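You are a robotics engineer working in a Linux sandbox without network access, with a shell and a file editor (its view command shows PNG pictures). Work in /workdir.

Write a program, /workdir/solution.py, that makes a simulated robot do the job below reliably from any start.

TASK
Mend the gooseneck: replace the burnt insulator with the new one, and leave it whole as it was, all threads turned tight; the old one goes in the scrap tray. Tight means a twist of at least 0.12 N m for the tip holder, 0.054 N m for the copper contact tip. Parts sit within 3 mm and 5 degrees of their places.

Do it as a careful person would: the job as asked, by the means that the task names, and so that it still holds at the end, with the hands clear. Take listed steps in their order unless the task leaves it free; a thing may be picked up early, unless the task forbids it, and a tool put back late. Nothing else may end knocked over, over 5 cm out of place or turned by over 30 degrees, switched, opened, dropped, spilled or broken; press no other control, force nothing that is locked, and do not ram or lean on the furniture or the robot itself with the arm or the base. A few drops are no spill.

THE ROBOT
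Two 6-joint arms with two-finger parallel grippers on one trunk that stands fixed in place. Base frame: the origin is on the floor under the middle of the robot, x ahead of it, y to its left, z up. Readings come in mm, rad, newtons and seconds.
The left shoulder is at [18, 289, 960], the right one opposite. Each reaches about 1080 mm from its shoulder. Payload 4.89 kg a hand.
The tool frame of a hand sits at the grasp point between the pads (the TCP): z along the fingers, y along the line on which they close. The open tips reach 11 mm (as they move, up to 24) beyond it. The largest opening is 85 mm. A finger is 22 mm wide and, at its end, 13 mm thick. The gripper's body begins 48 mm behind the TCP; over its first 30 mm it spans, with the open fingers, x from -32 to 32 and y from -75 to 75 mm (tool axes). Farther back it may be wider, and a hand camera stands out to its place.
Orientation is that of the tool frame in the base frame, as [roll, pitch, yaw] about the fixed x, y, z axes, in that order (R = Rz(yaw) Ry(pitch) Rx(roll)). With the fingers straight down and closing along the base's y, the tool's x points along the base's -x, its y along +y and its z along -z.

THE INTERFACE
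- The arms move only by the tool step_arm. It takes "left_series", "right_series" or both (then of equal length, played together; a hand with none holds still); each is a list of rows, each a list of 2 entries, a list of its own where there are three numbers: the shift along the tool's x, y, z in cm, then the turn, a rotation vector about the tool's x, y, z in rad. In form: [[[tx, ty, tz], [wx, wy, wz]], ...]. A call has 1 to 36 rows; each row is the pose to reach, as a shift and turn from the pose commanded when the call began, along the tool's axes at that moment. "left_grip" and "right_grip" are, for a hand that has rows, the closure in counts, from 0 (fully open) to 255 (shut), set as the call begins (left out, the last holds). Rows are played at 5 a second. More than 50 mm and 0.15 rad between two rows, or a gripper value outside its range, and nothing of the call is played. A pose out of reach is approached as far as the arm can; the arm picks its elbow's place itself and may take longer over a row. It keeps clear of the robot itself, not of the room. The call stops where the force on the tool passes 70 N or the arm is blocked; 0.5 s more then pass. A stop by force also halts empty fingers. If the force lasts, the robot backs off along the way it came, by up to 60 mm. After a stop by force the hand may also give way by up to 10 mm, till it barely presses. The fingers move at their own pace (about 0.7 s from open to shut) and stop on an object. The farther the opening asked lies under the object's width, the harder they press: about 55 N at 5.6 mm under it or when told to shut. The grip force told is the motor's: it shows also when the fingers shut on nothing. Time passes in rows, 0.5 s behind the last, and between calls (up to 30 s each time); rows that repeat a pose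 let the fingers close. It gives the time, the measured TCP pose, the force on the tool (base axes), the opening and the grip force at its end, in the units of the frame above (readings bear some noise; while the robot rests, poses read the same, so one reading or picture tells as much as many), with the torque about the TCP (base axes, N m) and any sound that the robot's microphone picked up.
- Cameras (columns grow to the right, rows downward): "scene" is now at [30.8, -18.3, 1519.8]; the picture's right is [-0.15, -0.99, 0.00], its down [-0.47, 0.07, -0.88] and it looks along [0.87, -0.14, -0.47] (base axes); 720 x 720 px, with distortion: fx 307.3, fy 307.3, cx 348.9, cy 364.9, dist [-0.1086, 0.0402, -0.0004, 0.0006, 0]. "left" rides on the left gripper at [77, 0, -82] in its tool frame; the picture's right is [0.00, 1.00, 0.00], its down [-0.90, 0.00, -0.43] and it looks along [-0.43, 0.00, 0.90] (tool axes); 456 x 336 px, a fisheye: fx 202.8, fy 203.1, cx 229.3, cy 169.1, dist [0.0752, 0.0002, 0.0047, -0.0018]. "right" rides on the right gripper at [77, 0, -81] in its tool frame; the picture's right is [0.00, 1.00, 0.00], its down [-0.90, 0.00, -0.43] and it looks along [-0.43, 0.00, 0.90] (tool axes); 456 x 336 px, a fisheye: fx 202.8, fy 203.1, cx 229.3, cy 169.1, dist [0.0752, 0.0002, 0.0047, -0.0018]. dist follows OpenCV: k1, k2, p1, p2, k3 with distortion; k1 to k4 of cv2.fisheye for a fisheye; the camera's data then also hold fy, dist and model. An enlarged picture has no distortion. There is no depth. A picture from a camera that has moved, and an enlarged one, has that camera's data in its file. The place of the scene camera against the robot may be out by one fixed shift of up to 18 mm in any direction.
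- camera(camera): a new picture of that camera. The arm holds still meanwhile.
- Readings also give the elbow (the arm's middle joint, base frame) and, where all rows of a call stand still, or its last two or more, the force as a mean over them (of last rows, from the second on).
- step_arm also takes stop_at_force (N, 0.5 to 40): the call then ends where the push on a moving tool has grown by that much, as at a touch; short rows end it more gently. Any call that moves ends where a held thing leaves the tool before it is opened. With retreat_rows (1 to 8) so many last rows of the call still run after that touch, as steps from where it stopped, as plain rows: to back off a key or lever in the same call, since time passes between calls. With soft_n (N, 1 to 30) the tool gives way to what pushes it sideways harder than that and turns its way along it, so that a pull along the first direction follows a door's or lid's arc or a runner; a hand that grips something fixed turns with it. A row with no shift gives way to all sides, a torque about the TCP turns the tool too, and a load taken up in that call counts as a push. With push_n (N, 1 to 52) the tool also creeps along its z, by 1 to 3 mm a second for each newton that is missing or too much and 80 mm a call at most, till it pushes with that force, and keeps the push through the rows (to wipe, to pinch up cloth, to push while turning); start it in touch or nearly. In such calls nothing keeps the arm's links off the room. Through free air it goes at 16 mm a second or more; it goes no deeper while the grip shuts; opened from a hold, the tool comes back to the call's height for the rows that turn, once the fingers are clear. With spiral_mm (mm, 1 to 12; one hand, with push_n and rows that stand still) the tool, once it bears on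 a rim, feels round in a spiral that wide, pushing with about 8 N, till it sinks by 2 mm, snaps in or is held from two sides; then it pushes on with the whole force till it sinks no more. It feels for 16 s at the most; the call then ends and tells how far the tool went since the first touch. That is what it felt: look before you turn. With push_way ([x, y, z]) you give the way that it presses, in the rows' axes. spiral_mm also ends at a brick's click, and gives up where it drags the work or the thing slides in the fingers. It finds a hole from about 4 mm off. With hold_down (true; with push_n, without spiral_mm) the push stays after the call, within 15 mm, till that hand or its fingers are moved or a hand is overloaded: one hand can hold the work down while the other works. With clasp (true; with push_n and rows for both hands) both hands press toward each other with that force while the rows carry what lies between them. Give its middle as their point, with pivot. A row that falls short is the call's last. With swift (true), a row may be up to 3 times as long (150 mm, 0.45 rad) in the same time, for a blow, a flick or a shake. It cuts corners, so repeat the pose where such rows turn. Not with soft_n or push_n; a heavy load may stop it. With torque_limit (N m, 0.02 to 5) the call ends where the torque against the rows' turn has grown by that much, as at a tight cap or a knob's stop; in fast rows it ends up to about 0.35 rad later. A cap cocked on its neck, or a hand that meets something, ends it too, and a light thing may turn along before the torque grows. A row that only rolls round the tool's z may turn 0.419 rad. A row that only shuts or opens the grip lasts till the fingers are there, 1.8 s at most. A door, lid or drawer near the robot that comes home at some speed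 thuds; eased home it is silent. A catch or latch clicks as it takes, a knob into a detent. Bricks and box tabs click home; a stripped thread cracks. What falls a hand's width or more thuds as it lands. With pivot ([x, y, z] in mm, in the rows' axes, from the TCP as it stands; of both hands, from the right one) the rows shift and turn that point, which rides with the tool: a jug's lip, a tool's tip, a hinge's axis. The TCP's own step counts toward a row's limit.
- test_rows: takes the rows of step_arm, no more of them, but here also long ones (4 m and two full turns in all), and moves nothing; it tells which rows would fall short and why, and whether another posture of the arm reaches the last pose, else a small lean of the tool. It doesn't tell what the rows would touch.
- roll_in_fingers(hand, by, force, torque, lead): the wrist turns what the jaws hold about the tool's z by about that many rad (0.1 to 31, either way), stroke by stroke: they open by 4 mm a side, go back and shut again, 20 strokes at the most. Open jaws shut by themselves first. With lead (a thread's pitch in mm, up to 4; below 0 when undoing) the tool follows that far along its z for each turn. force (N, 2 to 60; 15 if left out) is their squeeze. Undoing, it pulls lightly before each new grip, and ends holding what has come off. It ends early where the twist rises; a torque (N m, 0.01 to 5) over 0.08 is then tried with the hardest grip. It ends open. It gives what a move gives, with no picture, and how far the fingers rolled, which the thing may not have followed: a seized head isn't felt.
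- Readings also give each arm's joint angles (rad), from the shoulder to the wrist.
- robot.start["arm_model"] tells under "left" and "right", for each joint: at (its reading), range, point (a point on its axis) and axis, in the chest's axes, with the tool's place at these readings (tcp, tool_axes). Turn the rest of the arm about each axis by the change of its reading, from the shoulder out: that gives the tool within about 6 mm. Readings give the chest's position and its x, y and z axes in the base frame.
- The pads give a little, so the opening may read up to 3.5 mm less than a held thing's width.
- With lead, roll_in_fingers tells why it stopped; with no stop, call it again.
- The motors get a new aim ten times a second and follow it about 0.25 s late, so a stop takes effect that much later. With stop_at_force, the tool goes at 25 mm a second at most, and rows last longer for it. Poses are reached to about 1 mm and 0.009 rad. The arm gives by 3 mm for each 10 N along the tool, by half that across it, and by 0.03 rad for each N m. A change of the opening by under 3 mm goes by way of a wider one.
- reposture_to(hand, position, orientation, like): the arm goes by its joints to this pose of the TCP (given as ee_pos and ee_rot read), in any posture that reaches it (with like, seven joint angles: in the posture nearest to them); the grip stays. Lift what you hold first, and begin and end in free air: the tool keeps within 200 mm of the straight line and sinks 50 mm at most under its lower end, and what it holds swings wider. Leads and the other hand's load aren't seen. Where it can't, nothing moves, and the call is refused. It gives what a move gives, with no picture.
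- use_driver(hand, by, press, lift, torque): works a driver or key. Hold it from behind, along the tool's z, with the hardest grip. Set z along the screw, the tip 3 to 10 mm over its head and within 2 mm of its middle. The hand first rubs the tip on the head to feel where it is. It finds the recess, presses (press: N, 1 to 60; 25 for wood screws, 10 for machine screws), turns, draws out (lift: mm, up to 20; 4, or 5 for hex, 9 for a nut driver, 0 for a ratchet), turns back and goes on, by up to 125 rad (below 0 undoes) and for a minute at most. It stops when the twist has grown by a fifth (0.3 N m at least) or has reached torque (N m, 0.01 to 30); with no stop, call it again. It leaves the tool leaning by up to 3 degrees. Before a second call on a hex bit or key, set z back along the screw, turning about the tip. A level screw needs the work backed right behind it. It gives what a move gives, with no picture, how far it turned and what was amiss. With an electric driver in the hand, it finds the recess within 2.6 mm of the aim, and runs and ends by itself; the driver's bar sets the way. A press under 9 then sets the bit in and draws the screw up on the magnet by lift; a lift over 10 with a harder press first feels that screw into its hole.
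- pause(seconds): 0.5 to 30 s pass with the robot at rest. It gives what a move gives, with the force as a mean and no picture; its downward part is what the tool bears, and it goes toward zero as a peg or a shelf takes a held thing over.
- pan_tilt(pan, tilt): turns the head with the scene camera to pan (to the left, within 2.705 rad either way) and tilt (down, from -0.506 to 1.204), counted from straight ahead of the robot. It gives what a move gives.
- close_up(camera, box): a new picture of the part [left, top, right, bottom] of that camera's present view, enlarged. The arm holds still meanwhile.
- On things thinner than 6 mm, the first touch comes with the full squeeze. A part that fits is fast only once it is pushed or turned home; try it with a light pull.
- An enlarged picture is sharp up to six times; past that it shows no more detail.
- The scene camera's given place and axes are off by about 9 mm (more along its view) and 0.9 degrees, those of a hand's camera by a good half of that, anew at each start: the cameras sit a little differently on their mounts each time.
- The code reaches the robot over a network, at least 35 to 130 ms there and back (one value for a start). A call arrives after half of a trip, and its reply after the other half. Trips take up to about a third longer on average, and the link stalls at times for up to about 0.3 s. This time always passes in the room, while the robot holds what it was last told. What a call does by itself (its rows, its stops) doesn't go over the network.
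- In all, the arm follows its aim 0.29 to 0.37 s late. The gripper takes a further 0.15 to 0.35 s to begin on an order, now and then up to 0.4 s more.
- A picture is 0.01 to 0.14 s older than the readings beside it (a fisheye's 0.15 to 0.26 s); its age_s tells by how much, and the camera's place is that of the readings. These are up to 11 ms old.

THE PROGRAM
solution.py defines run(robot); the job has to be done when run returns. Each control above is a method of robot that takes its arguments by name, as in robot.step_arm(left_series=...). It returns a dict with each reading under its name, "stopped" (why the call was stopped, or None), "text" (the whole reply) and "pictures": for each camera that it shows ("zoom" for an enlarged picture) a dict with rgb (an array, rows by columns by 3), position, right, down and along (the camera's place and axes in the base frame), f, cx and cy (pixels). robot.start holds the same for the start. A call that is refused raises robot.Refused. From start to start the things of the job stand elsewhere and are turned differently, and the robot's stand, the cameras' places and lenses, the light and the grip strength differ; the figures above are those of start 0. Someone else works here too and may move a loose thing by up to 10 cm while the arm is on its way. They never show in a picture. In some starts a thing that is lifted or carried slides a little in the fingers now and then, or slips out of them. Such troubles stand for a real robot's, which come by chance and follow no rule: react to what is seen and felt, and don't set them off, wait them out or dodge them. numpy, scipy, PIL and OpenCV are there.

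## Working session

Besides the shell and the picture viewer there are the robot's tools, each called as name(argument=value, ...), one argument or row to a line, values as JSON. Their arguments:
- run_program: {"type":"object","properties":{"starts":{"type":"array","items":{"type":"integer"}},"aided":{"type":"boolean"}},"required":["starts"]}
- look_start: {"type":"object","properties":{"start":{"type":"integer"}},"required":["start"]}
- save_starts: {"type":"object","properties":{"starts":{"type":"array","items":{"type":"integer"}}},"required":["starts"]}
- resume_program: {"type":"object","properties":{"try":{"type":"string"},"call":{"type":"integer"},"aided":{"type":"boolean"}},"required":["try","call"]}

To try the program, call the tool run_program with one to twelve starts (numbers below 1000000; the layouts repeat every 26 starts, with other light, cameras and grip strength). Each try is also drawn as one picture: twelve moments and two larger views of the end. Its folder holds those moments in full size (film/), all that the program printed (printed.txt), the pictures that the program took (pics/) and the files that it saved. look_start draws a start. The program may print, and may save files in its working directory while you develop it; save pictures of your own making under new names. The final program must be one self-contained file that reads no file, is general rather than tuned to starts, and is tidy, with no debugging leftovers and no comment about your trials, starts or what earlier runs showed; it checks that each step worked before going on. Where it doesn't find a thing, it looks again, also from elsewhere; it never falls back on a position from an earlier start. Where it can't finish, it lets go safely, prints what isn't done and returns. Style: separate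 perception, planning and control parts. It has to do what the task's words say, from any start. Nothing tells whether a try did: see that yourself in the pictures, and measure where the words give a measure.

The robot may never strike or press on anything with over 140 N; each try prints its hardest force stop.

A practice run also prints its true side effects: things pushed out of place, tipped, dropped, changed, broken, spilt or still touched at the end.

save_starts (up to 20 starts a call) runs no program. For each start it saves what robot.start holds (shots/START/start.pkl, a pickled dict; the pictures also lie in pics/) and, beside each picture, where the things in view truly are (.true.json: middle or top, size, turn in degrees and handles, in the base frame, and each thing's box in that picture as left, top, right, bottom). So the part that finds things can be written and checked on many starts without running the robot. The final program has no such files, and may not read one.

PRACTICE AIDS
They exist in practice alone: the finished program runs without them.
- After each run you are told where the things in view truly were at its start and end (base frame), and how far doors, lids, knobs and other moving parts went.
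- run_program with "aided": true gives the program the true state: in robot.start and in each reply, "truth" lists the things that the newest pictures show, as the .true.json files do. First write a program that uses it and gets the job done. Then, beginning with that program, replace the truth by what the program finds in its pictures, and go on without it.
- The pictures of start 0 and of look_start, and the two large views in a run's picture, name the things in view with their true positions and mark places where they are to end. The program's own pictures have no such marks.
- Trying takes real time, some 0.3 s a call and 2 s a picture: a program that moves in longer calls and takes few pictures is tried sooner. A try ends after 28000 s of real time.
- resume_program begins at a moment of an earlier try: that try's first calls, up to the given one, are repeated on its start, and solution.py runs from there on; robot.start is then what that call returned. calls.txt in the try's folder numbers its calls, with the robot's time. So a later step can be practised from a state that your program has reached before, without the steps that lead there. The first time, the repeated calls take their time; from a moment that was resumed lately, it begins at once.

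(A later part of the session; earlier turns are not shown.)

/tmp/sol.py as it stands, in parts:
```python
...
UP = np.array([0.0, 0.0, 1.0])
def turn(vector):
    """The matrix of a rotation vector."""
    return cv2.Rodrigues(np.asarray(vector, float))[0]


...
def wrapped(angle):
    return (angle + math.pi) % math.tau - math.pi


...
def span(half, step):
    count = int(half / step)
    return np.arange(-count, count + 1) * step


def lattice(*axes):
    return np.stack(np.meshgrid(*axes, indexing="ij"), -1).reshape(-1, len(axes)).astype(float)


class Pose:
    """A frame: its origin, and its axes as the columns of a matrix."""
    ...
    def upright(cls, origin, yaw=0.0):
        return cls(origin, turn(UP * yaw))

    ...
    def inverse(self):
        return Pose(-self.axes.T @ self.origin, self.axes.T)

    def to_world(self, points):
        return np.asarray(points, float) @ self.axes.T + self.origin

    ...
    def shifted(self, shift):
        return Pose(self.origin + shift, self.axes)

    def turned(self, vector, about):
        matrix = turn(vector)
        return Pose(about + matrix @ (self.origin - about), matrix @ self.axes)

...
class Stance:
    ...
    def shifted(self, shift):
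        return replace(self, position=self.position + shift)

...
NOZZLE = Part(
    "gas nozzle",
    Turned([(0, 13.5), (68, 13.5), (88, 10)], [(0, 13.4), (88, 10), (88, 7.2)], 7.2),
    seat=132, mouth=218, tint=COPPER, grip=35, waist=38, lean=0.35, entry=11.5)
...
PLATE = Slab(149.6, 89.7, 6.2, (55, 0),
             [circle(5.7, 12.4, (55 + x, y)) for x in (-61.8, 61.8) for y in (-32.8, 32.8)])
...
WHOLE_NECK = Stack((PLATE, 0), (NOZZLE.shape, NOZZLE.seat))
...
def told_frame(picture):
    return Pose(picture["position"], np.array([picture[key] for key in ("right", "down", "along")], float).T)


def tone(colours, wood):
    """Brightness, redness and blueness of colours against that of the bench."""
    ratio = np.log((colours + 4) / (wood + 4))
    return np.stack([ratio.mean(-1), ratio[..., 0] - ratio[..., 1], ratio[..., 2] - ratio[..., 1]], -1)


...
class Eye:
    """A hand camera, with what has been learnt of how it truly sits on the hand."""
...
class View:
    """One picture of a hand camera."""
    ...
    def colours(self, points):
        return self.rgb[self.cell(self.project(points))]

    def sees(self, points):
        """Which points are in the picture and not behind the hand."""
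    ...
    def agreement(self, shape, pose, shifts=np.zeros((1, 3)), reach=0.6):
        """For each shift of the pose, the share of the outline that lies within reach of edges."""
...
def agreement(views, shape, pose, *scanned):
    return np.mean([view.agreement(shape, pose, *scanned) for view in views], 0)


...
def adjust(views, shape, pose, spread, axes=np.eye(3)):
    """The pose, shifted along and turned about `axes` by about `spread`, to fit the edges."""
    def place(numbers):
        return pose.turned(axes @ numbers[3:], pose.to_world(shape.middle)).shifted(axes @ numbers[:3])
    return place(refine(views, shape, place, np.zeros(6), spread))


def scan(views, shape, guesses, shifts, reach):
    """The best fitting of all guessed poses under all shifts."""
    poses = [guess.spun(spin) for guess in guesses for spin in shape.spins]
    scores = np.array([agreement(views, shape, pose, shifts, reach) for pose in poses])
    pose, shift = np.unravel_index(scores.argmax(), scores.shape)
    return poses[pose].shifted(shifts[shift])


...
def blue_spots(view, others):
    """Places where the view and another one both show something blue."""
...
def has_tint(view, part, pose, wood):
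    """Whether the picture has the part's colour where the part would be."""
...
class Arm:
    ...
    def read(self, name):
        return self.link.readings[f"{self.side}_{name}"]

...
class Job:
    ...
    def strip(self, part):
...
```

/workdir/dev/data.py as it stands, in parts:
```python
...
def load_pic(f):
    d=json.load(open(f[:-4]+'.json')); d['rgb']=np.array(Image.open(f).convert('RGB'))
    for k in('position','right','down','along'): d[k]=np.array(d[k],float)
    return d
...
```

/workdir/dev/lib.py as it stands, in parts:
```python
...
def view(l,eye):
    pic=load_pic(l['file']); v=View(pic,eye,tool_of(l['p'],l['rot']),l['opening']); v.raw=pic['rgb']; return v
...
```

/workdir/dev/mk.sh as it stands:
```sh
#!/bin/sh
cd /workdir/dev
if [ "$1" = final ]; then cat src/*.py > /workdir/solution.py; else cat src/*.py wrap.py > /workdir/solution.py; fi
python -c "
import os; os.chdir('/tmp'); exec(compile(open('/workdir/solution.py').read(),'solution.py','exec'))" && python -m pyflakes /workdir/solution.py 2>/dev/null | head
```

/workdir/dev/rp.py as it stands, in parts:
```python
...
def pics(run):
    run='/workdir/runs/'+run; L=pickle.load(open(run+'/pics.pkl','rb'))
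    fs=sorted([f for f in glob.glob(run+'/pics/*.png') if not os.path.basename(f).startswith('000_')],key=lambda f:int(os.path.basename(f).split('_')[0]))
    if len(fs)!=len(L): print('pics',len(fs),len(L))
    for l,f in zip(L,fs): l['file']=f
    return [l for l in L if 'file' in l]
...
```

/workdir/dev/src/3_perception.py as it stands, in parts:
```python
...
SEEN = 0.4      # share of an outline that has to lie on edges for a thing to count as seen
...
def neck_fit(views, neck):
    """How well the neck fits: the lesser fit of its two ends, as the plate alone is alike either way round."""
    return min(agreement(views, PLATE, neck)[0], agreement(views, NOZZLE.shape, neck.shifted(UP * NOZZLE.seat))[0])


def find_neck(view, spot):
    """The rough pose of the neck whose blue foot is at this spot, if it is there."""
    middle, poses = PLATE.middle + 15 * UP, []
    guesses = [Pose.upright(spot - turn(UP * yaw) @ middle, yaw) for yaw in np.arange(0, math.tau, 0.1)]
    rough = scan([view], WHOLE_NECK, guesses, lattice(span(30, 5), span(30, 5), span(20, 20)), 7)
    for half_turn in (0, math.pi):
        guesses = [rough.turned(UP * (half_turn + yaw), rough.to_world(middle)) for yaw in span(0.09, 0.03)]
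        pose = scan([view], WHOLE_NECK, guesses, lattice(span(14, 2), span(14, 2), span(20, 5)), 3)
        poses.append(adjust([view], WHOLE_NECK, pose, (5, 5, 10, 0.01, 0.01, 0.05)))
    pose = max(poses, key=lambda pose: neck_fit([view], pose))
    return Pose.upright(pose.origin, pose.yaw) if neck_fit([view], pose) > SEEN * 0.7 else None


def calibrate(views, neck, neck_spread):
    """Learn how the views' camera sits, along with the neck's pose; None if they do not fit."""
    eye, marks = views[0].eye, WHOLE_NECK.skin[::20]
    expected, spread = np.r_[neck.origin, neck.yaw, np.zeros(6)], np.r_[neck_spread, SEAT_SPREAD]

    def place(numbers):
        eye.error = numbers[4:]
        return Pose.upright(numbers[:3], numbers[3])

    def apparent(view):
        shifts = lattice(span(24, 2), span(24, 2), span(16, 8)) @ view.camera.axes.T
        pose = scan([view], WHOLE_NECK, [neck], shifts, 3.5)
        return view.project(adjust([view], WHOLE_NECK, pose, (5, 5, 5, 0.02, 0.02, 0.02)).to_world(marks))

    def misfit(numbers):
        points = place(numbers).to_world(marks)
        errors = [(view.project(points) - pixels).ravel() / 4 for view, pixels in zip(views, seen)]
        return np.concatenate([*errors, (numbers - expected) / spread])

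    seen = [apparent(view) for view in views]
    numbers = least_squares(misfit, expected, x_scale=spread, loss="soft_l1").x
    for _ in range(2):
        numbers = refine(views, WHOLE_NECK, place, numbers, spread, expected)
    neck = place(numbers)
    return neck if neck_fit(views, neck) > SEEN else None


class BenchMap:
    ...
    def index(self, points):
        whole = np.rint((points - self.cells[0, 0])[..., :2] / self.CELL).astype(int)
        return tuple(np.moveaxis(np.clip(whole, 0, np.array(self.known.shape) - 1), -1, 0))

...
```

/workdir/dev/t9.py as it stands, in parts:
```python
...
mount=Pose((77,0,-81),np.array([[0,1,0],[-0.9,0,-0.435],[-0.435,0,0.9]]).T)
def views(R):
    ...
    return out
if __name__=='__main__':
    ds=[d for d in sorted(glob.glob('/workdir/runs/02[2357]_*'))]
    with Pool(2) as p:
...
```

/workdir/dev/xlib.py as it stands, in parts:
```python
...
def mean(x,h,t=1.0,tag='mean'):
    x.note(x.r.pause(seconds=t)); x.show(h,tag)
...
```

run_program(
  starts=[212,213,214,215,216,217,218,219,220,221,222,223],
)

```text
start 212: the program ran to its end; ended at 16 s after 19 calls; force stops 0; side effects: none; picture: runs/029_start212/film.png
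truly, at the start (base frame, mm): new insulator middle [792.0, -41.0, 747.0], turned -138.0 degrees; long nozzle middle [790.0, -90.0, 916.0], turned -90.0 degrees; burnt insulator middle [790.0, -90.0, 865.0], turned -90.0 degrees; neck scrap top [790.0, 260.0, 744.0], turned -90.0 degrees
truly, at the end (base frame, mm): new insulator middle [792.0, -41.0, 747.0], turned -138.0 degrees; copper contact tip middle [790.0, -90.0, 940.0], turned -90.0 degrees; long nozzle middle [790.0, -90.0, 916.0], turned -90.0 degrees; burnt insulator middle [790.0, -90.0, 865.0], turned -90.0 degrees; neck scrap top [790.0, 260.0, 744.0], turned -90.0 degrees

start 213: the program ran to its end; ended at 16 s after 16 calls; force stops 0; side effects: none; picture: runs/029_start213/film.png
truly, at the start (base frame, mm): new insulator middle [823.0, -459.0, 747.0], turned 156.0 degrees; long nozzle middle [840.0, -140.0, 916.0], turned -90.0 degrees; burnt insulator middle [840.0, -140.0, 865.0], turned -90.0 degrees; neck scrap top [840.0, 210.0, 744.0], turned -90.0 degrees
truly, at the end (base frame, mm): new insulator middle [823.0, -459.0, 747.0], turned 156.0 degrees; copper contact tip middle [840.0, -140.0, 940.0], turned -90.0 degrees; long nozzle middle [840.0, -140.0, 916.0], turned -90.0 degrees; burnt insulator middle [840.0, -140.0, 865.0], turned -90.0 degrees; neck scrap top [840.0, 210.0, 744.0], turned -90.0 degrees

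start 214: the program ran to its end; ended at 16 s after 16 calls; force stops 0; side effects: none; picture: runs/029_start214/film.png
truly, at the start (base frame, mm): new insulator middle [791.0, -217.0, 747.0], turned 117.0 degrees; long nozzle middle [890.0, -190.0, 916.0], turned -90.0 degrees; burnt insulator middle [890.0, -190.0, 865.0], turned -90.0 degrees; neck scrap top [890.0, 160.0, 744.0], turned -90.0 degrees
truly, at the end (base frame, mm): new insulator middle [791.0, -217.0, 747.0], turned 117.0 degrees; copper contact tip middle [890.0, -190.0, 940.0], turned -90.0 degrees; long nozzle middle [890.0, -190.0, 916.0], turned -90.0 degrees; burnt insulator middle [890.0, -190.0, 865.0], turned -90.0 degrees; neck scrap top [890.0, 160.0, 744.0], turned -90.0 degrees

start 215: the program ran to its end; ended at 16 s after 16 calls; force stops 0; side effects: none; picture: runs/029_start215/film.png
truly, at the start (base frame, mm): new insulator middle [735.0, -316.0, 747.0], turned 139.0 degrees; long nozzle middle [840.0, -140.0, 916.0], turned -90.0 degrees; burnt insulator middle [840.0, -140.0, 865.0], turned -90.0 degrees; neck scrap top [840.0, 210.0, 744.0], turned -90.0 degrees
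truly, at the end (base frame, mm): new insulator middle [735.0, -316.0, 747.0], turned 139.0 degrees; copper contact tip middle [840.0, -140.0, 940.0], turned -90.0 degrees; long nozzle middle [840.0, -140.0, 916.0], turned -90.0 degrees; burnt insulator middle [840.0, -140.0, 865.0], turned -90.0 degrees; neck scrap top [840.0, 210.0, 744.0], turned -90.0 degrees

start 216: the program ran to its end; ended at 16 s after 17 calls; force stops 0; side effects: none; picture: runs/029_start216/film.png
truly, at the start (base frame, mm): new insulator middle [632.0, -195.0, 747.0], turned 7.0 degrees; long nozzle middle [790.0, -140.0, 916.0], turned -90.0 degrees; burnt insulator middle [790.0, -140.0, 865.0], turned -90.0 degrees; neck scrap top [790.0, 210.0, 744.0], turned -90.0 degrees
truly, at the end (base frame, mm): new insulator middle [632.0, -195.0, 747.0], turned 7.0 degrees; copper contact tip middle [790.0, -140.0, 940.0], turned -90.0 degrees; long nozzle middle [790.0, -140.0, 916.0], turned -90.0 degrees; burnt insulator middle [790.0, -140.0, 865.0], turned -90.0 degrees; neck scrap top [790.0, 210.0, 744.0], turned -90.0 degrees

start 217: the program ran to its end; ended at 16 s after 19 calls; force stops 0; side effects: none; picture: runs/029_start217/film.png
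truly, at the start (base frame, mm): new insulator middle [800.0, -356.0, 747.0], turned -107.0 degrees; long nozzle middle [790.0, -40.0, 916.0], turned -90.0 degrees; burnt insulator middle [790.0, -40.0, 865.0], turned -90.0 degrees; neck scrap top [769.0, 58.0, 744.0], turned -164.0 degrees
truly, at the end (base frame, mm): new insulator middle [800.0, -356.0, 747.0], turned -107.0 degrees; copper contact tip middle [790.0, -40.0, 940.0], turned -90.0 degrees; long nozzle middle [790.0, -40.0, 916.0], turned -90.0 degrees; burnt insulator middle [790.0, -40.0, 865.0], turned -90.0 degrees; neck scrap top [769.0, 58.0, 744.0], turned -164.0 degrees

start 218: the program crashed; ended at 10 s after 9 calls; force stops 0; side effects: none; picture: runs/029_start218/film.png
truly, at the start (base frame, mm): new insulator middle [887.0, -143.0, 747.0], turned -80.0 degrees; long nozzle middle [840.0, -190.0, 916.0], turned -90.0 degrees; burnt insulator middle [840.0, -190.0, 865.0], turned -90.0 degrees; neck scrap top [840.0, 160.0, 744.0], turned -90.0 degrees
truly, at the end (base frame, mm): new insulator middle [887.0, -143.0, 747.0], turned -80.0 degrees; copper contact tip middle [840.0, -190.0, 940.0], turned -90.0 degrees; long nozzle middle [840.0, -190.0, 916.0], turned -90.0 degrees; burnt insulator middle [840.0, -190.0, 865.0], turned -90.0 degrees; neck scrap top [840.0, 160.0, 744.0], turned -90.0 degrees
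Traceback (most recent call last):
  File "solution.py", line 1907, in run
    arm.travel(Stance(np.array(place, float), 0.0, 0.1), WIDE_OPEN)
    ~~~~~~~~~~^^^^^^^^^^^^^^^^^^^^^^^^^^^^^^^^^^^^^^^^^^^^^^^^^^^^^
  File "solution.py", line 1297, in travel
    self.move(stop, 20 if self.load else 40)
    ~~~~~~~~~^^^^^^^^^^^^^^^^^^^^^^^^^^^^^^^
  File "solution.py", line 1290, in move
    return any(self._follow(stances[k:k + 22], **options) for k in range(0, len(stances), 22))
  File "solution.py", line 1290, in <genexpr>
    return any(self._follow(stances[k:k + 22], **options) for k in range(0, len(stances), 22))
               ~~~~~~~~~~~~^^^^^^^^^^^^^^^^^^^^^^^^^^^^^^
  File "solution.py", line 1279, in _follow
    return self._play(rows, stances[-1], "as much as was asked", **options)
           ~~~~~~~~~~^^^^^^^^^^^^^^^^^^^^^^^^^^^^^^^^^^^^^^^^^^^^^^^^^^^^^^
  File "solution.py", line 1270, in _play
    raise Trouble("the arm fell short of its goal")
<run_path>.Trouble: the arm fell short of its goal

start 219: the program ran to its end; ended at 16 s after 18 calls; force stops 0; side effects: none; picture: runs/029_start219/film.png
truly, at the start (base frame, mm): new insulator middle [788.0, -367.0, 747.0], turned -147.0 degrees; long nozzle middle [840.0, -190.0, 916.0], turned -90.0 degrees; burnt insulator middle [840.0, -190.0, 865.0], turned -90.0 degrees; neck scrap top [840.0, 160.0, 744.0], turned -90.0 degrees
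truly, at the end (base frame, mm): new insulator middle [788.0, -367.0, 747.0], turned -147.0 degrees; copper contact tip middle [840.0, -190.0, 940.0], turned -90.0 degrees; long nozzle middle [840.0, -190.0, 916.0], turned -90.0 degrees; burnt insulator middle [840.0, -190.0, 865.0], turned -90.0 degrees; neck scrap top [840.0, 160.0, 744.0], turned -90.0 degrees

start 220: the program ran to its end; ended at 16 s after 19 calls; force stops 0; side effects: none; picture: runs/029_start220/film.png
truly, at the start (base frame, mm): new insulator middle [871.0, -141.0, 747.0], turned 149.0 degrees; long nozzle middle [790.0, -90.0, 916.0], turned -90.0 degrees; burnt insulator middle [790.0, -90.0, 865.0], turned -90.0 degrees; neck scrap top [790.0, 260.0, 744.0], turned -90.0 degrees
truly, at the end (base frame, mm): new insulator middle [871.0, -141.0, 747.0], turned 149.0 degrees; copper contact tip middle [790.0, -90.0, 940.0], turned -90.0 degrees; long nozzle middle [790.0, -90.0, 916.0], turned -90.0 degrees; burnt insulator middle [790.0, -90.0, 865.0], turned -90.0 degrees; neck scrap top [790.0, 260.0, 744.0], turned -90.0 degrees

start 221: the program ran to its end; ended at 16 s after 16 calls; force stops 0; side effects: none; picture: runs/029_start221/film.png
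truly, at the start (base frame, mm): new insulator middle [856.0, 21.0, 747.0], turned -76.0 degrees; long nozzle middle [840.0, -40.0, 916.0], turned -90.0 degrees; burnt insulator middle [840.0, -40.0, 865.0], turned -90.0 degrees; neck scrap top [840.0, 310.0, 744.0], turned -90.0 degrees
truly, at the end (base frame, mm): new insulator middle [856.0, 21.0, 747.0], turned -76.0 degrees; copper contact tip middle [840.0, -40.0, 940.0], turned -90.0 degrees; long nozzle middle [840.0, -40.0, 916.0], turned -90.0 degrees; burnt insulator middle [840.0, -40.0, 865.0], turned -90.0 degrees; neck scrap top [840.0, 310.0, 744.0], turned -90.0 degrees

start 222: the program ran to its end; ended at 16 s after 17 calls; force stops 0; side effects: none; picture: runs/029_start222/film.png
truly, at the start (base frame, mm): new insulator middle [773.0, -101.0, 747.0], turned -100.0 degrees; long nozzle middle [790.0, -140.0, 916.0], turned -90.0 degrees; burnt insulator middle [790.0, -140.0, 865.0], turned -90.0 degrees; neck scrap top [790.0, 210.0, 744.0], turned -90.0 degrees
truly, at the end (base frame, mm): new insulator middle [773.0, -101.0, 747.0], turned -100.0 degrees; long nozzle middle [790.0, -140.0, 916.0], turned -90.0 degrees; burnt insulator middle [790.0, -140.0, 865.0], turned -90.0 degrees; neck scrap top [790.0, 210.0, 744.0], turned -90.0 degrees

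start 223: the program ran to its end; ended at 17 s after 18 calls; force stops 0; side effects: none; picture: runs/029_start223/film.png
truly, at the start (base frame, mm): new insulator middle [639.0, -199.0, 747.0], turned -20.0 degrees; long nozzle middle [790.0, -90.0, 916.0], turned -90.0 degrees; burnt insulator middle [790.0, -90.0, 865.0], turned -90.0 degrees; neck scrap top [790.0, 260.0, 744.0], turned -90.0 degrees
truly, at the end (base frame, mm): new insulator middle [639.0, -199.0, 747.0], turned -20.0 degrees; copper contact tip middle [790.0, -90.0, 940.0], turned -90.0 degrees; long nozzle middle [790.0, -90.0, 916.0], turned -90.0 degrees; burnt insulator middle [790.0, -90.0, 865.0], turned -90.0 degrees; neck scrap top [790.0, 260.0, 744.0], turned -90.0 degrees
```

```bash
cd /workdir/dev; ./mk.sh final
```

```text
(no output)
```

```bash
cd /workdir/dev; cat > t10.py <<'E'
from t9 import *
def cases():
    out=[]
    for R in sorted(glob.glob('/workdir/runs/02[89]_*')):
        if not os.path.exists(R+'/spots.pkl'): continue
        sp=pickle.load(open(R+'/spots.pkl','rb'))
        fs=sorted(glob.glob(R+'/pics/*.png'),key=lambda f:int(os.path.basename(f).split('_')[0])); fs=[f for f in fs if not os.path.basename(f).startswith('000')]
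        out+=[(R,f,s) for f,(k,s) in zip(fs,sp) if k=='zoom']
    for R in sorted(glob.glob('/workdir/runs/02[2357]_*')):
        W,Z=views(R)
        out+=[(R,R+'/pics/'+z.name,s) for s,z in zip(blue_spots(W[1],W[:1]),Z)]
    return out
def V(R,f):
    p0=load_pic(R+'/pics/000_right.png'); eye=Eye(p0,told_frame(p0)@mount.inverse())
    p=load_pic(f); v=View(p,eye,told_frame(p)@mount.inverse(),85); v.raw=p['rgb']; return v
def both(c):
    R,f,spot=c; view=V(R,f)
    middle, poses = PLATE.middle + 15 * UP, []
    guesses = [Pose.upright(spot - turn(UP * yaw) @ middle, yaw) for yaw in np.arange(0, math.tau, 0.1)]
    rough = scan([view], WHOLE_NECK, guesses, lattice(span(30, 5), span(30, 5), span(20, 20)), 7)
    for half_turn in (0, math.pi):
        guesses = [rough.turned(UP * (half_turn + yaw), rough.to_world(middle)) for yaw in span(0.09, 0.03)]
        pose = scan([view], WHOLE_NECK, guesses, lattice(span(14, 2), span(14, 2), span(20, 5)), 3)
        poses.append(adjust([view], WHOLE_NECK, pose, (5, 5, 10, 0.01, 0.01, 0.05)))
    return R,f,spot,[(p.origin,p.axes) for p in poses]
if __name__=='__main__':
    C=cases(); print(len(C))
    with Pool(2) as p: out=p.map(both,C,chunksize=4)
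    pickle.dump(out,open('necks.pkl','wb'))
E
export OMP_NUM_THREADS=1 OPENBLAS_NUM_THREADS=1; time timeout 570 python t10.py; for s in 028_start202 028_start203 029_start218 028_start200 029_start219; do python -c "
import json;print('$s',json.load(open('/workdir/runs/$s/pics/000_left.json'))['position'])"; done
```

```text
171
028_start202 [395.3, 33.4, 1224.2]
028_start203 [395.2, 48.5, 1220.6]
029_start218 [390.6, 77.0, 1278.5]
028_start200 [381.1, 120.9, 1278.9]
029_start219 [385.8, 101.8, 1282.1]
real	8m4.455s
user	15m17.609s
sys	0m10.135s
```

```bash
cd /workdir/dev; cat > t11.py <<'E'
from t10 import *
def ev(c):
    R,f,spot,poses=c; v=V(R,f); rows=[]
    for o,a in poses:
        p=Pose(o,a); n=p.shifted(UP*132)
        kind='false' if spot[0]>950 or abs(spot[2]-742)>40 else 'true' if abs(wrapped(p.yaw+1.57))<0.2 else 'turned'
        plate=agreement([v],PLATE,p)[0]; noz=agreement([v],NOZZLE.shape,n)[0]
        sh=lattice(span(4,1),span(4,1),span(8,4))
        noz2=agreement([v],NOZZLE.shape,n,sh).max()
        wood=np.median(v.colours(p.origin+lattice(span(120,10),span(120,10),[0])),0)
        pts=n.to_world(NOZZLE.shape.middle+0.8*(NOZZLE.shape.skin-NOZZLE.shape.middle)); s=v.sees(pts)
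        t=np.median(tone(v.colours(pts[s]),wood),0) if s.sum()>9 else np.full(3,np.nan)
        rows.append((kind,R[-3:],os.path.basename(f)[:3],plate,noz,noz2,has_tint(v,NOZZLE,n,wood),s.mean(),*t,*p.origin))
    return rows
if __name__=='__main__':
    with Pool(2) as p: out=p.map(ev,pickle.load(open('necks.pkl','rb')),chunksize=4)
    rows=[r for o in out for r in o]; pickle.dump(out,open('rows.pkl','wb'))
    for kind in('true','turned','false'):
        Rr=[r for r in rows if r[0]==kind]; A=np.array([r[3:11] for r in Rr],float)
        print(kind,len(A),'plate noz noz2 tint seen b r bl'); print(np.nanpercentile(A,[0,5,50,95,100],axis=0))
    print('worst true'); 
    for r in sorted([r for r in rows if r[0]=='true'],key=lambda r:min(r[3],r[5]))[:10]: print(r[1:3],np.array(r[3:],float))
    print('best false')
    for r in sorted([r for r in rows if r[0]!='true'],key=lambda r:-min(r[3],r[5]))[:10]: print(r[:3],np.array(r[3:],float))
E
export OMP_NUM_THREADS=1 OPENBLAS_NUM_THREADS=1; time python t11.py
```

```text
true 112 plate noz noz2 tint seen b r bl
[[ 0.43  0.    0.    0.    0.   -1.13  0.01 -0.39]
 [ 0.53  0.    0.    0.    0.   -0.87  0.36 -0.37]
 [ 0.71  0.64  0.76  1.    1.   -0.76  0.39 -0.34]
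 [ 0.78  0.8   0.82  1.    1.   -0.55  0.41 -0.27]
 [ 0.82  0.82  0.93  1.    1.   -0.5   0.43  0.04]]
turned 114 plate noz noz2 tint seen b r bl
[[ 0.43  0.    0.    0.    0.   -0.49 -0.58 -0.07]
 [ 0.52  0.    0.    0.    0.   -0.33 -0.51 -0.06]
 [ 0.71  0.01  0.06  0.    0.62  0.    0.01 -0.04]
 [ 0.78  0.16  0.29  0.    1.    0.33  0.06  0.3 ]
 [ 0.82  0.28  0.55  0.    1.    0.65  0.08  0.33]]
false 116 plate noz noz2 tint seen b r bl
[[ 0.    0.    0.    0.    0.    0.02 -0.11 -0.03]
 [ 0.    0.    0.    0.    0.    0.07 -0.11 -0.01]
 [ 0.4   0.    0.    0.    0.    0.41 -0.09  0.09]
 [ 0.6   0.29  0.37  0.    1.    0.66  0.    0.16]
 [ 0.7   0.36  0.55  0.    1.    0.74  0.01  0.16]]
worst true
('200', '014') [   0.75    0.      0.      0.      0.       nan     nan     nan  842.64 -186.74  733.87]
('201', '013') [   0.79    0.      0.      0.      0.       nan     nan     nan  889.09 -186.93  747.86]
('201', '018') [   0.8     0.      0.      0.      0.       nan     nan     nan  891.07 -187.51  751.78]
('207', '013') [   0.54    0.      0.      0.      0.       nan     nan     nan  793.27 -143.68  732.25]
('207', '014') [   0.43    0.      0.      0.      0.       nan     nan     nan  976.36 -146.55  740.54]
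('208', '019') [   0.67    0.      0.      0.      0.       nan     nan     nan  897.41 -137.71  721.38]
('211', '013') [   0.82    0.      0.      0.      0.       nan     nan     nan  896.   -148.66  730.1 ]
('213', '013') [   0.8     0.      0.      0.      0.       nan     nan     nan  845.38 -144.    731.77]
('214', '013') [   0.71    0.      0.      0.      0.       nan     nan     nan  893.21 -200.34  741.49]
('214', '019') [   0.78    0.      0.      0.      0.       nan     nan     nan  895.24 -194.72  738.1 ]
best false
('turned', '123', '009') [   0.59    0.26    0.55    0.      0.12    0.32   -0.02    0.11  907.29 -301.59  734.53]
('false', '205', '009') [   0.4     0.02    0.44    0.      0.94    0.12   -0.     -0.   1075.09 -119.57  752.62]
('turned', '109', '009') [   0.56    0.18    0.38    0.      0.88    0.56   -0.05    0.14  845.69 -244.71  746.33]
('false', '216', '009') [   0.38    0.23    0.37    0.      0.76    0.11   -0.      0.01 1103.95  -83.99  743.17]
('false', '217', '014') [   0.35    0.29    0.35    0.      0.39    0.41   -0.1     0.16 1002.91  -68.58  758.84]
('false', '219', '009') [   0.34    0.17    0.43    0.      0.42    0.11   -0.      0.   1087.17 -215.4   783.86]
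('false', '127', '010') [   0.34    0.36    0.37    0.      0.9     0.09    0.     -0.   1099.61  -90.22  720.63]
('false', '212', '009') [   0.32    0.31    0.33    0.      0.83    0.12   -0.      0.   1068.22 -126.87  731.57]
('turned', '107', '009') [   0.56    0.23    0.32    0.      0.59   -0.32   -0.51    0.31  896.77 -250.76  728.9 ]
('false', '206', '009') [   0.35    0.29    0.32    0.      1.      0.52   -0.11    0.13 1149.64 -141.62  659.3 ]
real	0m21.508s
user	0m37.435s
sys	0m3.821s
```

```bash
cd /workdir/dev; python - <<'E'
f='src/3_perception.py'; s=open(f).read()
old=s[s.index("def find_neck(view, spot):"):s.index("def calibrate(")]
new='''def find_neck(view, spot):
    """The rough pose of the neck, if this blue spot is its foot: a plate with a copper nozzle over it."""
    middle, poses = PLATE.middle + 15 * UP, []
    wood = np.median(view.colours(spot + lattice(span(120, 10), span(120, 10), [0])), 0)
    guesses = [Pose.upright(spot - turn(UP * yaw) @ middle, yaw) for yaw in np.arange(0, math.tau, 0.1)]
    rough = scan([view], WHOLE_NECK, guesses, lattice(span(30, 5), span(30, 5), span(20, 20)), 7)
    for half_turn in (0, math.pi):
        guesses = [rough.turned(UP * (half_turn + yaw), rough.to_world(middle)) for yaw in span(0.09, 0.03)]
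        pose = scan([view], WHOLE_NECK, guesses, lattice(span(14, 2), span(14, 2), span(20, 5)), 3)
        pose = adjust([view], WHOLE_NECK, pose, (5, 5, 10, 0.01, 0.01, 0.05))
        if view.agreement(PLATE, pose)[0] > SEEN and has_tint(view, NOZZLE, pose.shifted(UP * NOZZLE.seat), wood):
            poses.append(pose)
    pose = max(poses, key=lambda pose: neck_fit([view], pose), default=None)
    return pose and Pose.upright(pose.origin, pose.yaw)


'''
open(f,'w').write(s.replace(old,new))
E
cat > t12.py <<'E'
from t10 import *
def ev(c):
    R,f,spot,_=c; p=find_neck(V(R,f),spot)
    return R[-3:].strip('t'),os.path.basename(f)[:3],spot,p and (p.origin,p.yaw)
if __name__=='__main__':
    with Pool(2) as p: out=p.map(ev,pickle.load(open('necks.pkl','rb')),chunksize=4)
    pickle.dump(out,open('t12.pkl','wb'))
    first={}; bad=0
    for s,n,spot,p in out:
        real=spot[0]<920 and abs(spot[2]-742)<40
        if p:
            err=np.array([(p[0][0]-790+25)%50-25,(p[0][1]+40+25)%50-25,p[0][2]-740])
            if not real or abs(wrapped(p[1]+1.57))>0.1 or abs(err).max()>20: bad+=1; print('WRONG',s,n,spot,p)
        if real and s not in first: first[s]=bool(p)
    print('views',len(out),'accepted',sum(bool(o[3]) for o in out),'wrong',bad,'| first look at the real neck accepted:',sum(first.values()),'of',len(first),[s for s in first if not first[s]])
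E
export OMP_NUM_THREADS=1 OPENBLAS_NUM_THREADS=1; time python t12.py
```

```text
views 171 accepted 96 wrong 0 | first look at the real neck accepted: 69 of 69 []
real	8m26.111s
user	16m26.159s
sys	0m11.261s
```

```bash
cd /workdir/dev; ./mk.sh final; cd ..; md5sum solution.py; wc -l solution.py; awk 'length>120' solution.py | wc -l; diff dev/final_027.py solution.py
```

```text
f76757583b4316e81ced3468c8ba68f2  solution.py
1903 solution.py
0
594c594
<     """The rough pose of the neck whose blue foot is at this spot, if it is there."""
---
>     """The rough pose of the neck, if this blue spot is its foot: a plate with a copper nozzle over it."""
595a596
>     wood = np.median(view.colours(spot + lattice(span(120, 10), span(120, 10), [0])), 0)
601,603c602,606
<         poses.append(adjust([view], WHOLE_NECK, pose, (5, 5, 10, 0.01, 0.01, 0.05)))
<     pose = max(poses, key=lambda pose: neck_fit([view], pose))
<     return Pose.upright(pose.origin, pose.yaw) if neck_fit([view], pose) > SEEN * 0.7 else None
---
>         pose = adjust([view], WHOLE_NECK, pose, (5, 5, 10, 0.01, 0.01, 0.05))
>         if view.agreement(PLATE, pose)[0] > SEEN and has_tint(view, NOZZLE, pose.shifted(UP * NOZZLE.seat), wood):
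>             poses.append(pose)
>     pose = max(poses, key=lambda pose: neck_fit([view], pose), default=None)
>     return pose and Pose.upright(pose.origin, pose.yaw)
```

run_program(
  starts=[300,301,302,303,304,305,306,307,308,309,310,311],
)

```text
start 300: the program ran to its end; ended at 1335 s after 749 calls; force stops 0; side effects: none; picture: runs/030_start300/film.png
truly, at the start (base frame, mm): new insulator middle [773.0, -101.0, 747.0], turned -100.0 degrees; long nozzle middle [790.0, -140.0, 916.0], turned -90.0 degrees; burnt insulator middle [790.0, -140.0, 865.0], turned -90.0 degrees; neck scrap top [790.0, 210.0, 744.0], turned -90.0 degrees
truly, at the end (base frame, mm): new insulator middle [790.0, -140.0, 865.0], turned -1.0 degrees; long nozzle middle [790.0, -140.0, 916.0], turned -97.0 degrees; burnt insulator middle [791.0, 207.0, 751.0], turned -100.0 degrees; neck scrap top [790.0, 210.0, 744.0], turned -90.0 degrees
The tip holder took a twist of 0.30 N m; it needs 0.12 N m.
The contact tip took a twist of 0.23 N m; it needs 0.054 N m.
While trying to fit the gas nozzle: it does not slide down.
Done: the neck is whole and tight, and the burnt insulator is in the scrap tray.

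start 301: the program ran to its end; ended at 1231 s after 710 calls; force stops 0; side effects: none; picture: runs/030_start301/film.png
truly, at the start (base frame, mm): new insulator middle [639.0, -199.0, 747.0], turned -20.0 degrees; long nozzle middle [790.0, -90.0, 916.0], turned -90.0 degrees; burnt insulator middle [790.0, -90.0, 865.0], turned -90.0 degrees; neck scrap top [790.0, 260.0, 744.0], turned -90.0 degrees
truly, at the end (base frame, mm): new insulator middle [790.0, -91.0, 865.0], turned -18.0 degrees; long nozzle middle [789.0, -90.0, 916.0], turned -94.0 degrees; burnt insulator middle [790.0, 260.0, 751.0], turned -68.0 degrees; neck scrap top [790.0, 260.0, 744.0], turned -90.0 degrees
While trying to fit the steel sleeve: it is not where it was.
The tip holder took a twist of 0.28 N m; it needs 0.12 N m.
The contact tip took a twist of 0.13 N m; it needs 0.054 N m.
Done: the neck is whole and tight, and the burnt insulator is in the scrap tray.

start 302: the program ran to its end; ended at 1171 s after 684 calls; force stops 0; side effects: none; picture: runs/030_start302/film.png
truly, at the start (base frame, mm): new insulator middle [657.0, -121.0, 747.0], turned -121.0 degrees; long nozzle middle [790.0, -40.0, 916.0], turned -90.0 degrees; burnt insulator middle [790.0, -40.0, 865.0], turned -90.0 degrees; neck scrap top [790.0, 310.0, 744.0], turned -90.0 degrees
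truly, at the end (base frame, mm): new insulator middle [790.0, -40.0, 865.0], turned -122.0 degrees; long nozzle middle [790.0, -40.0, 916.0], turned -90.0 degrees; burnt insulator middle [791.0, 309.0, 751.0], turned -60.0 degrees; neck scrap top [790.0, 310.0, 744.0], turned -90.0 degrees
The tip holder took a twist of 0.30 N m; it needs 0.12 N m.
The contact tip took a twist of 0.22 N m; it needs 0.054 N m.
Done: the neck is whole and tight, and the burnt insulator is in the scrap tray.

start 303: the program ran to its end; ended at 1170 s after 707 calls; force stops 0; side effects: none; picture: runs/030_start303/film.png
truly, at the start (base frame, mm): new insulator middle [749.0, -178.0, 747.0], turned 179.0 degrees; long nozzle middle [840.0, -40.0, 916.0], turned -90.0 degrees; burnt insulator middle [840.0, -40.0, 865.0], turned -90.0 degrees; neck scrap top [840.0, 310.0, 744.0], turned -90.0 degrees
truly, at the end (base frame, mm): new insulator middle [840.0, -40.0, 865.0], turned -175.0 degrees; long nozzle middle [840.0, -40.0, 916.0], turned -90.0 degrees; burnt insulator middle [839.0, 308.0, 751.0], turned -61.0 degrees; neck scrap top [840.0, 310.0, 744.0], turned -90.0 degrees
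The tip holder took a twist of 0.28 N m; it needs 0.12 N m.
The contact tip took a twist of 0.22 N m; it needs 0.054 N m.
Done: the neck is whole and tight, and the burnt insulator is in the scrap tray.

start 304: the program ran to its end; ended at 1183 s after 703 calls; force stops 0; side effects: none; picture: runs/030_start304/film.png
truly, at the start (base frame, mm): new insulator middle [768.0, -333.0, 747.0], turned -16.0 degrees; long nozzle middle [840.0, -190.0, 916.0], turned -90.0 degrees; burnt insulator middle [840.0, -190.0, 865.0], turned -90.0 degrees; neck scrap top [840.0, 160.0, 744.0], turned -90.0 degrees
truly, at the end (base frame, mm): new insulator middle [840.0, -190.0, 865.0], turned -24.0 degrees; long nozzle middle [841.0, -190.0, 916.0], turned -91.0 degrees; burnt insulator middle [839.0, 158.0, 751.0], turned -62.0 degrees; neck scrap top [840.0, 160.0, 744.0], turned -90.0 degrees
The tip holder took a twist of 0.26 N m; it needs 0.12 N m.
The contact tip took a twist of 0.17 N m; it needs 0.054 N m.
Done: the neck is whole and tight, and the burnt insulator is in the scrap tray.

start 305: the program ran to its end; ended at 1175 s after 697 calls; force stops 0; side effects: none; picture: runs/030_start305/film.png
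truly, at the start (base frame, mm): new insulator middle [999.0, -300.0, 747.0], turned 36.0 degrees; long nozzle middle [890.0, -190.0, 916.0], turned -90.0 degrees; burnt insulator middle [890.0, -190.0, 865.0], turned -90.0 degrees; neck scrap top [890.0, 160.0, 744.0], turned -90.0 degrees
truly, at the end (base frame, mm): new insulator middle [890.0, -190.0, 865.0], turned 25.0 degrees; long nozzle middle [890.0, -190.0, 916.0], turned -90.0 degrees; burnt insulator middle [889.0, 157.0, 751.0], turned -64.0 degrees; neck scrap top [890.0, 160.0, 744.0], turned -90.0 degrees
While trying to fit the steel sleeve: it is not where it was.
The tip holder took a twist of 0.32 N m; it needs 0.12 N m.
The contact tip took a twist of 0.20 N m; it needs 0.054 N m.
Done: the neck is whole and tight, and the burnt insulator is in the scrap tray.

start 306: the program ran to its end; ended at 1217 s after 733 calls; force stops 0; side effects: none; picture: runs/030_start306/film.png
truly, at the start (base frame, mm): new insulator middle [646.0, -447.0, 747.0], turned -28.0 degrees; long nozzle middle [790.0, -190.0, 916.0], turned -90.0 degrees; burnt insulator middle [790.0, -190.0, 865.0], turned -90.0 degrees; neck scrap top [790.0, 160.0, 744.0], turned -90.0 degrees
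truly, at the end (base frame, mm): new insulator middle [790.0, -190.0, 865.0], turned -6.0 degrees; long nozzle middle [790.0, -190.0, 916.0], turned -91.0 degrees; burnt insulator middle [794.0, 156.0, 751.0], turned -64.0 degrees; neck scrap top [790.0, 160.0, 744.0], turned -90.0 degrees
The tip holder took a twist of 0.28 N m; it needs 0.12 N m.
While trying to fit the gas diffuser: it is not where it was.
The contact tip took a twist of 0.16 N m; it needs 0.054 N m.
Done: the neck is whole and tight, and the burnt insulator is in the scrap tray.

start 307: the program ran to its end; ended at 1256 s after 712 calls; force stops 0; side effects: none; picture: runs/030_start307/film.png
truly, at the start (base frame, mm): new insulator middle [784.0, -422.0, 747.0], turned 40.0 degrees; long nozzle middle [840.0, -190.0, 916.0], turned -90.0 degrees; burnt insulator middle [840.0, -190.0, 865.0], turned -90.0 degrees; neck scrap top [840.0, 160.0, 744.0], turned -90.0 degrees
truly, at the end (base frame, mm): new insulator middle [840.0, -190.0, 865.0], turned 55.0 degrees; long nozzle middle [840.0, -190.0, 916.0], turned -92.0 degrees; burnt insulator middle [840.0, 158.0, 751.0], turned -68.0 degrees; neck scrap top [840.0, 160.0, 744.0], turned -90.0 degrees
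The tip holder took a twist of 0.28 N m; it needs 0.12 N m.
The contact tip took a twist of 0.20 N m; it needs 0.054 N m.
Done: the neck is whole and tight, and the burnt insulator is in the scrap tray.

start 308: the program ran to its end; ended at 1214 s after 692 calls; force stops 0; side effects: none; picture: runs/030_start308/film.png
truly, at the start (base frame, mm): new insulator middle [705.0, -148.0, 747.0], turned 79.0 degrees; long nozzle middle [840.0, -40.0, 916.0], turned -90.0 degrees; burnt insulator middle [840.0, -40.0, 865.0], turned -90.0 degrees; neck scrap top [840.0, 310.0, 744.0], turned -90.0 degrees
truly, at the end (base frame, mm): new insulator middle [840.0, -41.0, 865.0], turned 83.0 degrees; long nozzle middle [840.0, -40.0, 916.0], turned -91.0 degrees; burnt insulator middle [840.0, 306.0, 751.0], turned -65.0 degrees; neck scrap top [840.0, 310.0, 744.0], turned -90.0 degrees
The tip holder took a twist of 0.30 N m; it needs 0.12 N m.
The contact tip took a twist of 0.19 N m; it needs 0.054 N m.
Done: the neck is whole and tight, and the burnt insulator is in the scrap tray.

start 309: the program ran to its end; ended at 1232 s after 720 calls; force stops 0; side effects: none; picture: runs/030_start309/film.png
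truly, at the start (base frame, mm): new insulator middle [801.0, -371.0, 747.0], turned -87.0 degrees; long nozzle middle [840.0, -90.0, 916.0], turned -90.0 degrees; burnt insulator middle [840.0, -90.0, 865.0], turned -90.0 degrees; neck scrap top [840.0, 260.0, 744.0], turned -90.0 degrees
truly, at the end (base frame, mm): new insulator middle [840.0, -90.0, 865.0], turned -75.0 degrees; long nozzle middle [841.0, -90.0, 917.0], turned -93.0 degrees; burnt insulator middle [840.0, 260.0, 751.0], turned -65.0 degrees; neck scrap top [840.0, 260.0, 744.0], turned -90.0 degrees
While trying to fit the new insulator: it is not where it was.
The tip holder took a twist of 0.30 N m; it needs 0.12 N m.
The contact tip took a twist of 0.21 N m; it needs 0.054 N m.
Done: the neck is whole and tight, and the burnt insulator is in the scrap tray.

start 310: the program ran to its end; ended at 1289 s after 708 calls; force stops 0; side effects: none; picture: runs/030_start310/film.png
truly, at the start (base frame, mm): new insulator middle [717.0, -296.0, 747.0], turned 7.0 degrees; long nozzle middle [790.0, -40.0, 916.0], turned -90.0 degrees; burnt insulator middle [790.0, -40.0, 865.0], turned -90.0 degrees; neck scrap top [790.0, 310.0, 744.0], turned -90.0 degrees
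truly, at the end (base frame, mm): new insulator middle [790.0, -40.0, 865.0], turned 23.0 degrees; long nozzle middle [790.0, -40.0, 916.0], turned -90.0 degrees; burnt insulator middle [794.0, 311.0, 751.0], turned -73.0 degrees; neck scrap top [790.0, 310.0, 744.0], turned -90.0 degrees
While trying to fit the tip holder: it is not where it was.
The tip holder took a twist of 0.24 N m; it needs 0.12 N m.
The contact tip took a twist of 0.15 N m; it needs 0.054 N m.
Done: the neck is whole and tight, and the burnt insulator is in the scrap tray.

start 311: the program ran to its end; ended at 1180 s after 665 calls; force stops 0; side effects: none; picture: runs/030_start311/film.png
truly, at the start (base frame, mm): new insulator middle [661.0, -292.0, 747.0], turned -135.0 degrees; long nozzle middle [790.0, -140.0, 916.0], turned -90.0 degrees; burnt insulator middle [790.0, -140.0, 865.0], turned -90.0 degrees; neck scrap top [790.0, 210.0, 744.0], turned -90.0 degrees
truly, at the end (base frame, mm): new insulator middle [790.0, -140.0, 865.0], turned -127.0 degrees; long nozzle middle [790.0, -140.0, 916.0], turned -91.0 degrees; burnt insulator middle [791.0, 209.0, 751.0], turned -63.0 degrees; neck scrap top [790.0, 210.0, 744.0], turned -90.0 degrees
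The tip holder took a twist of 0.28 N m; it needs 0.12 N m.
The contact tip took a twist of 0.14 N m; it needs 0.054 N m.
Done: the neck is whole and tight, and the burnt insulator is in the scrap tray.
```

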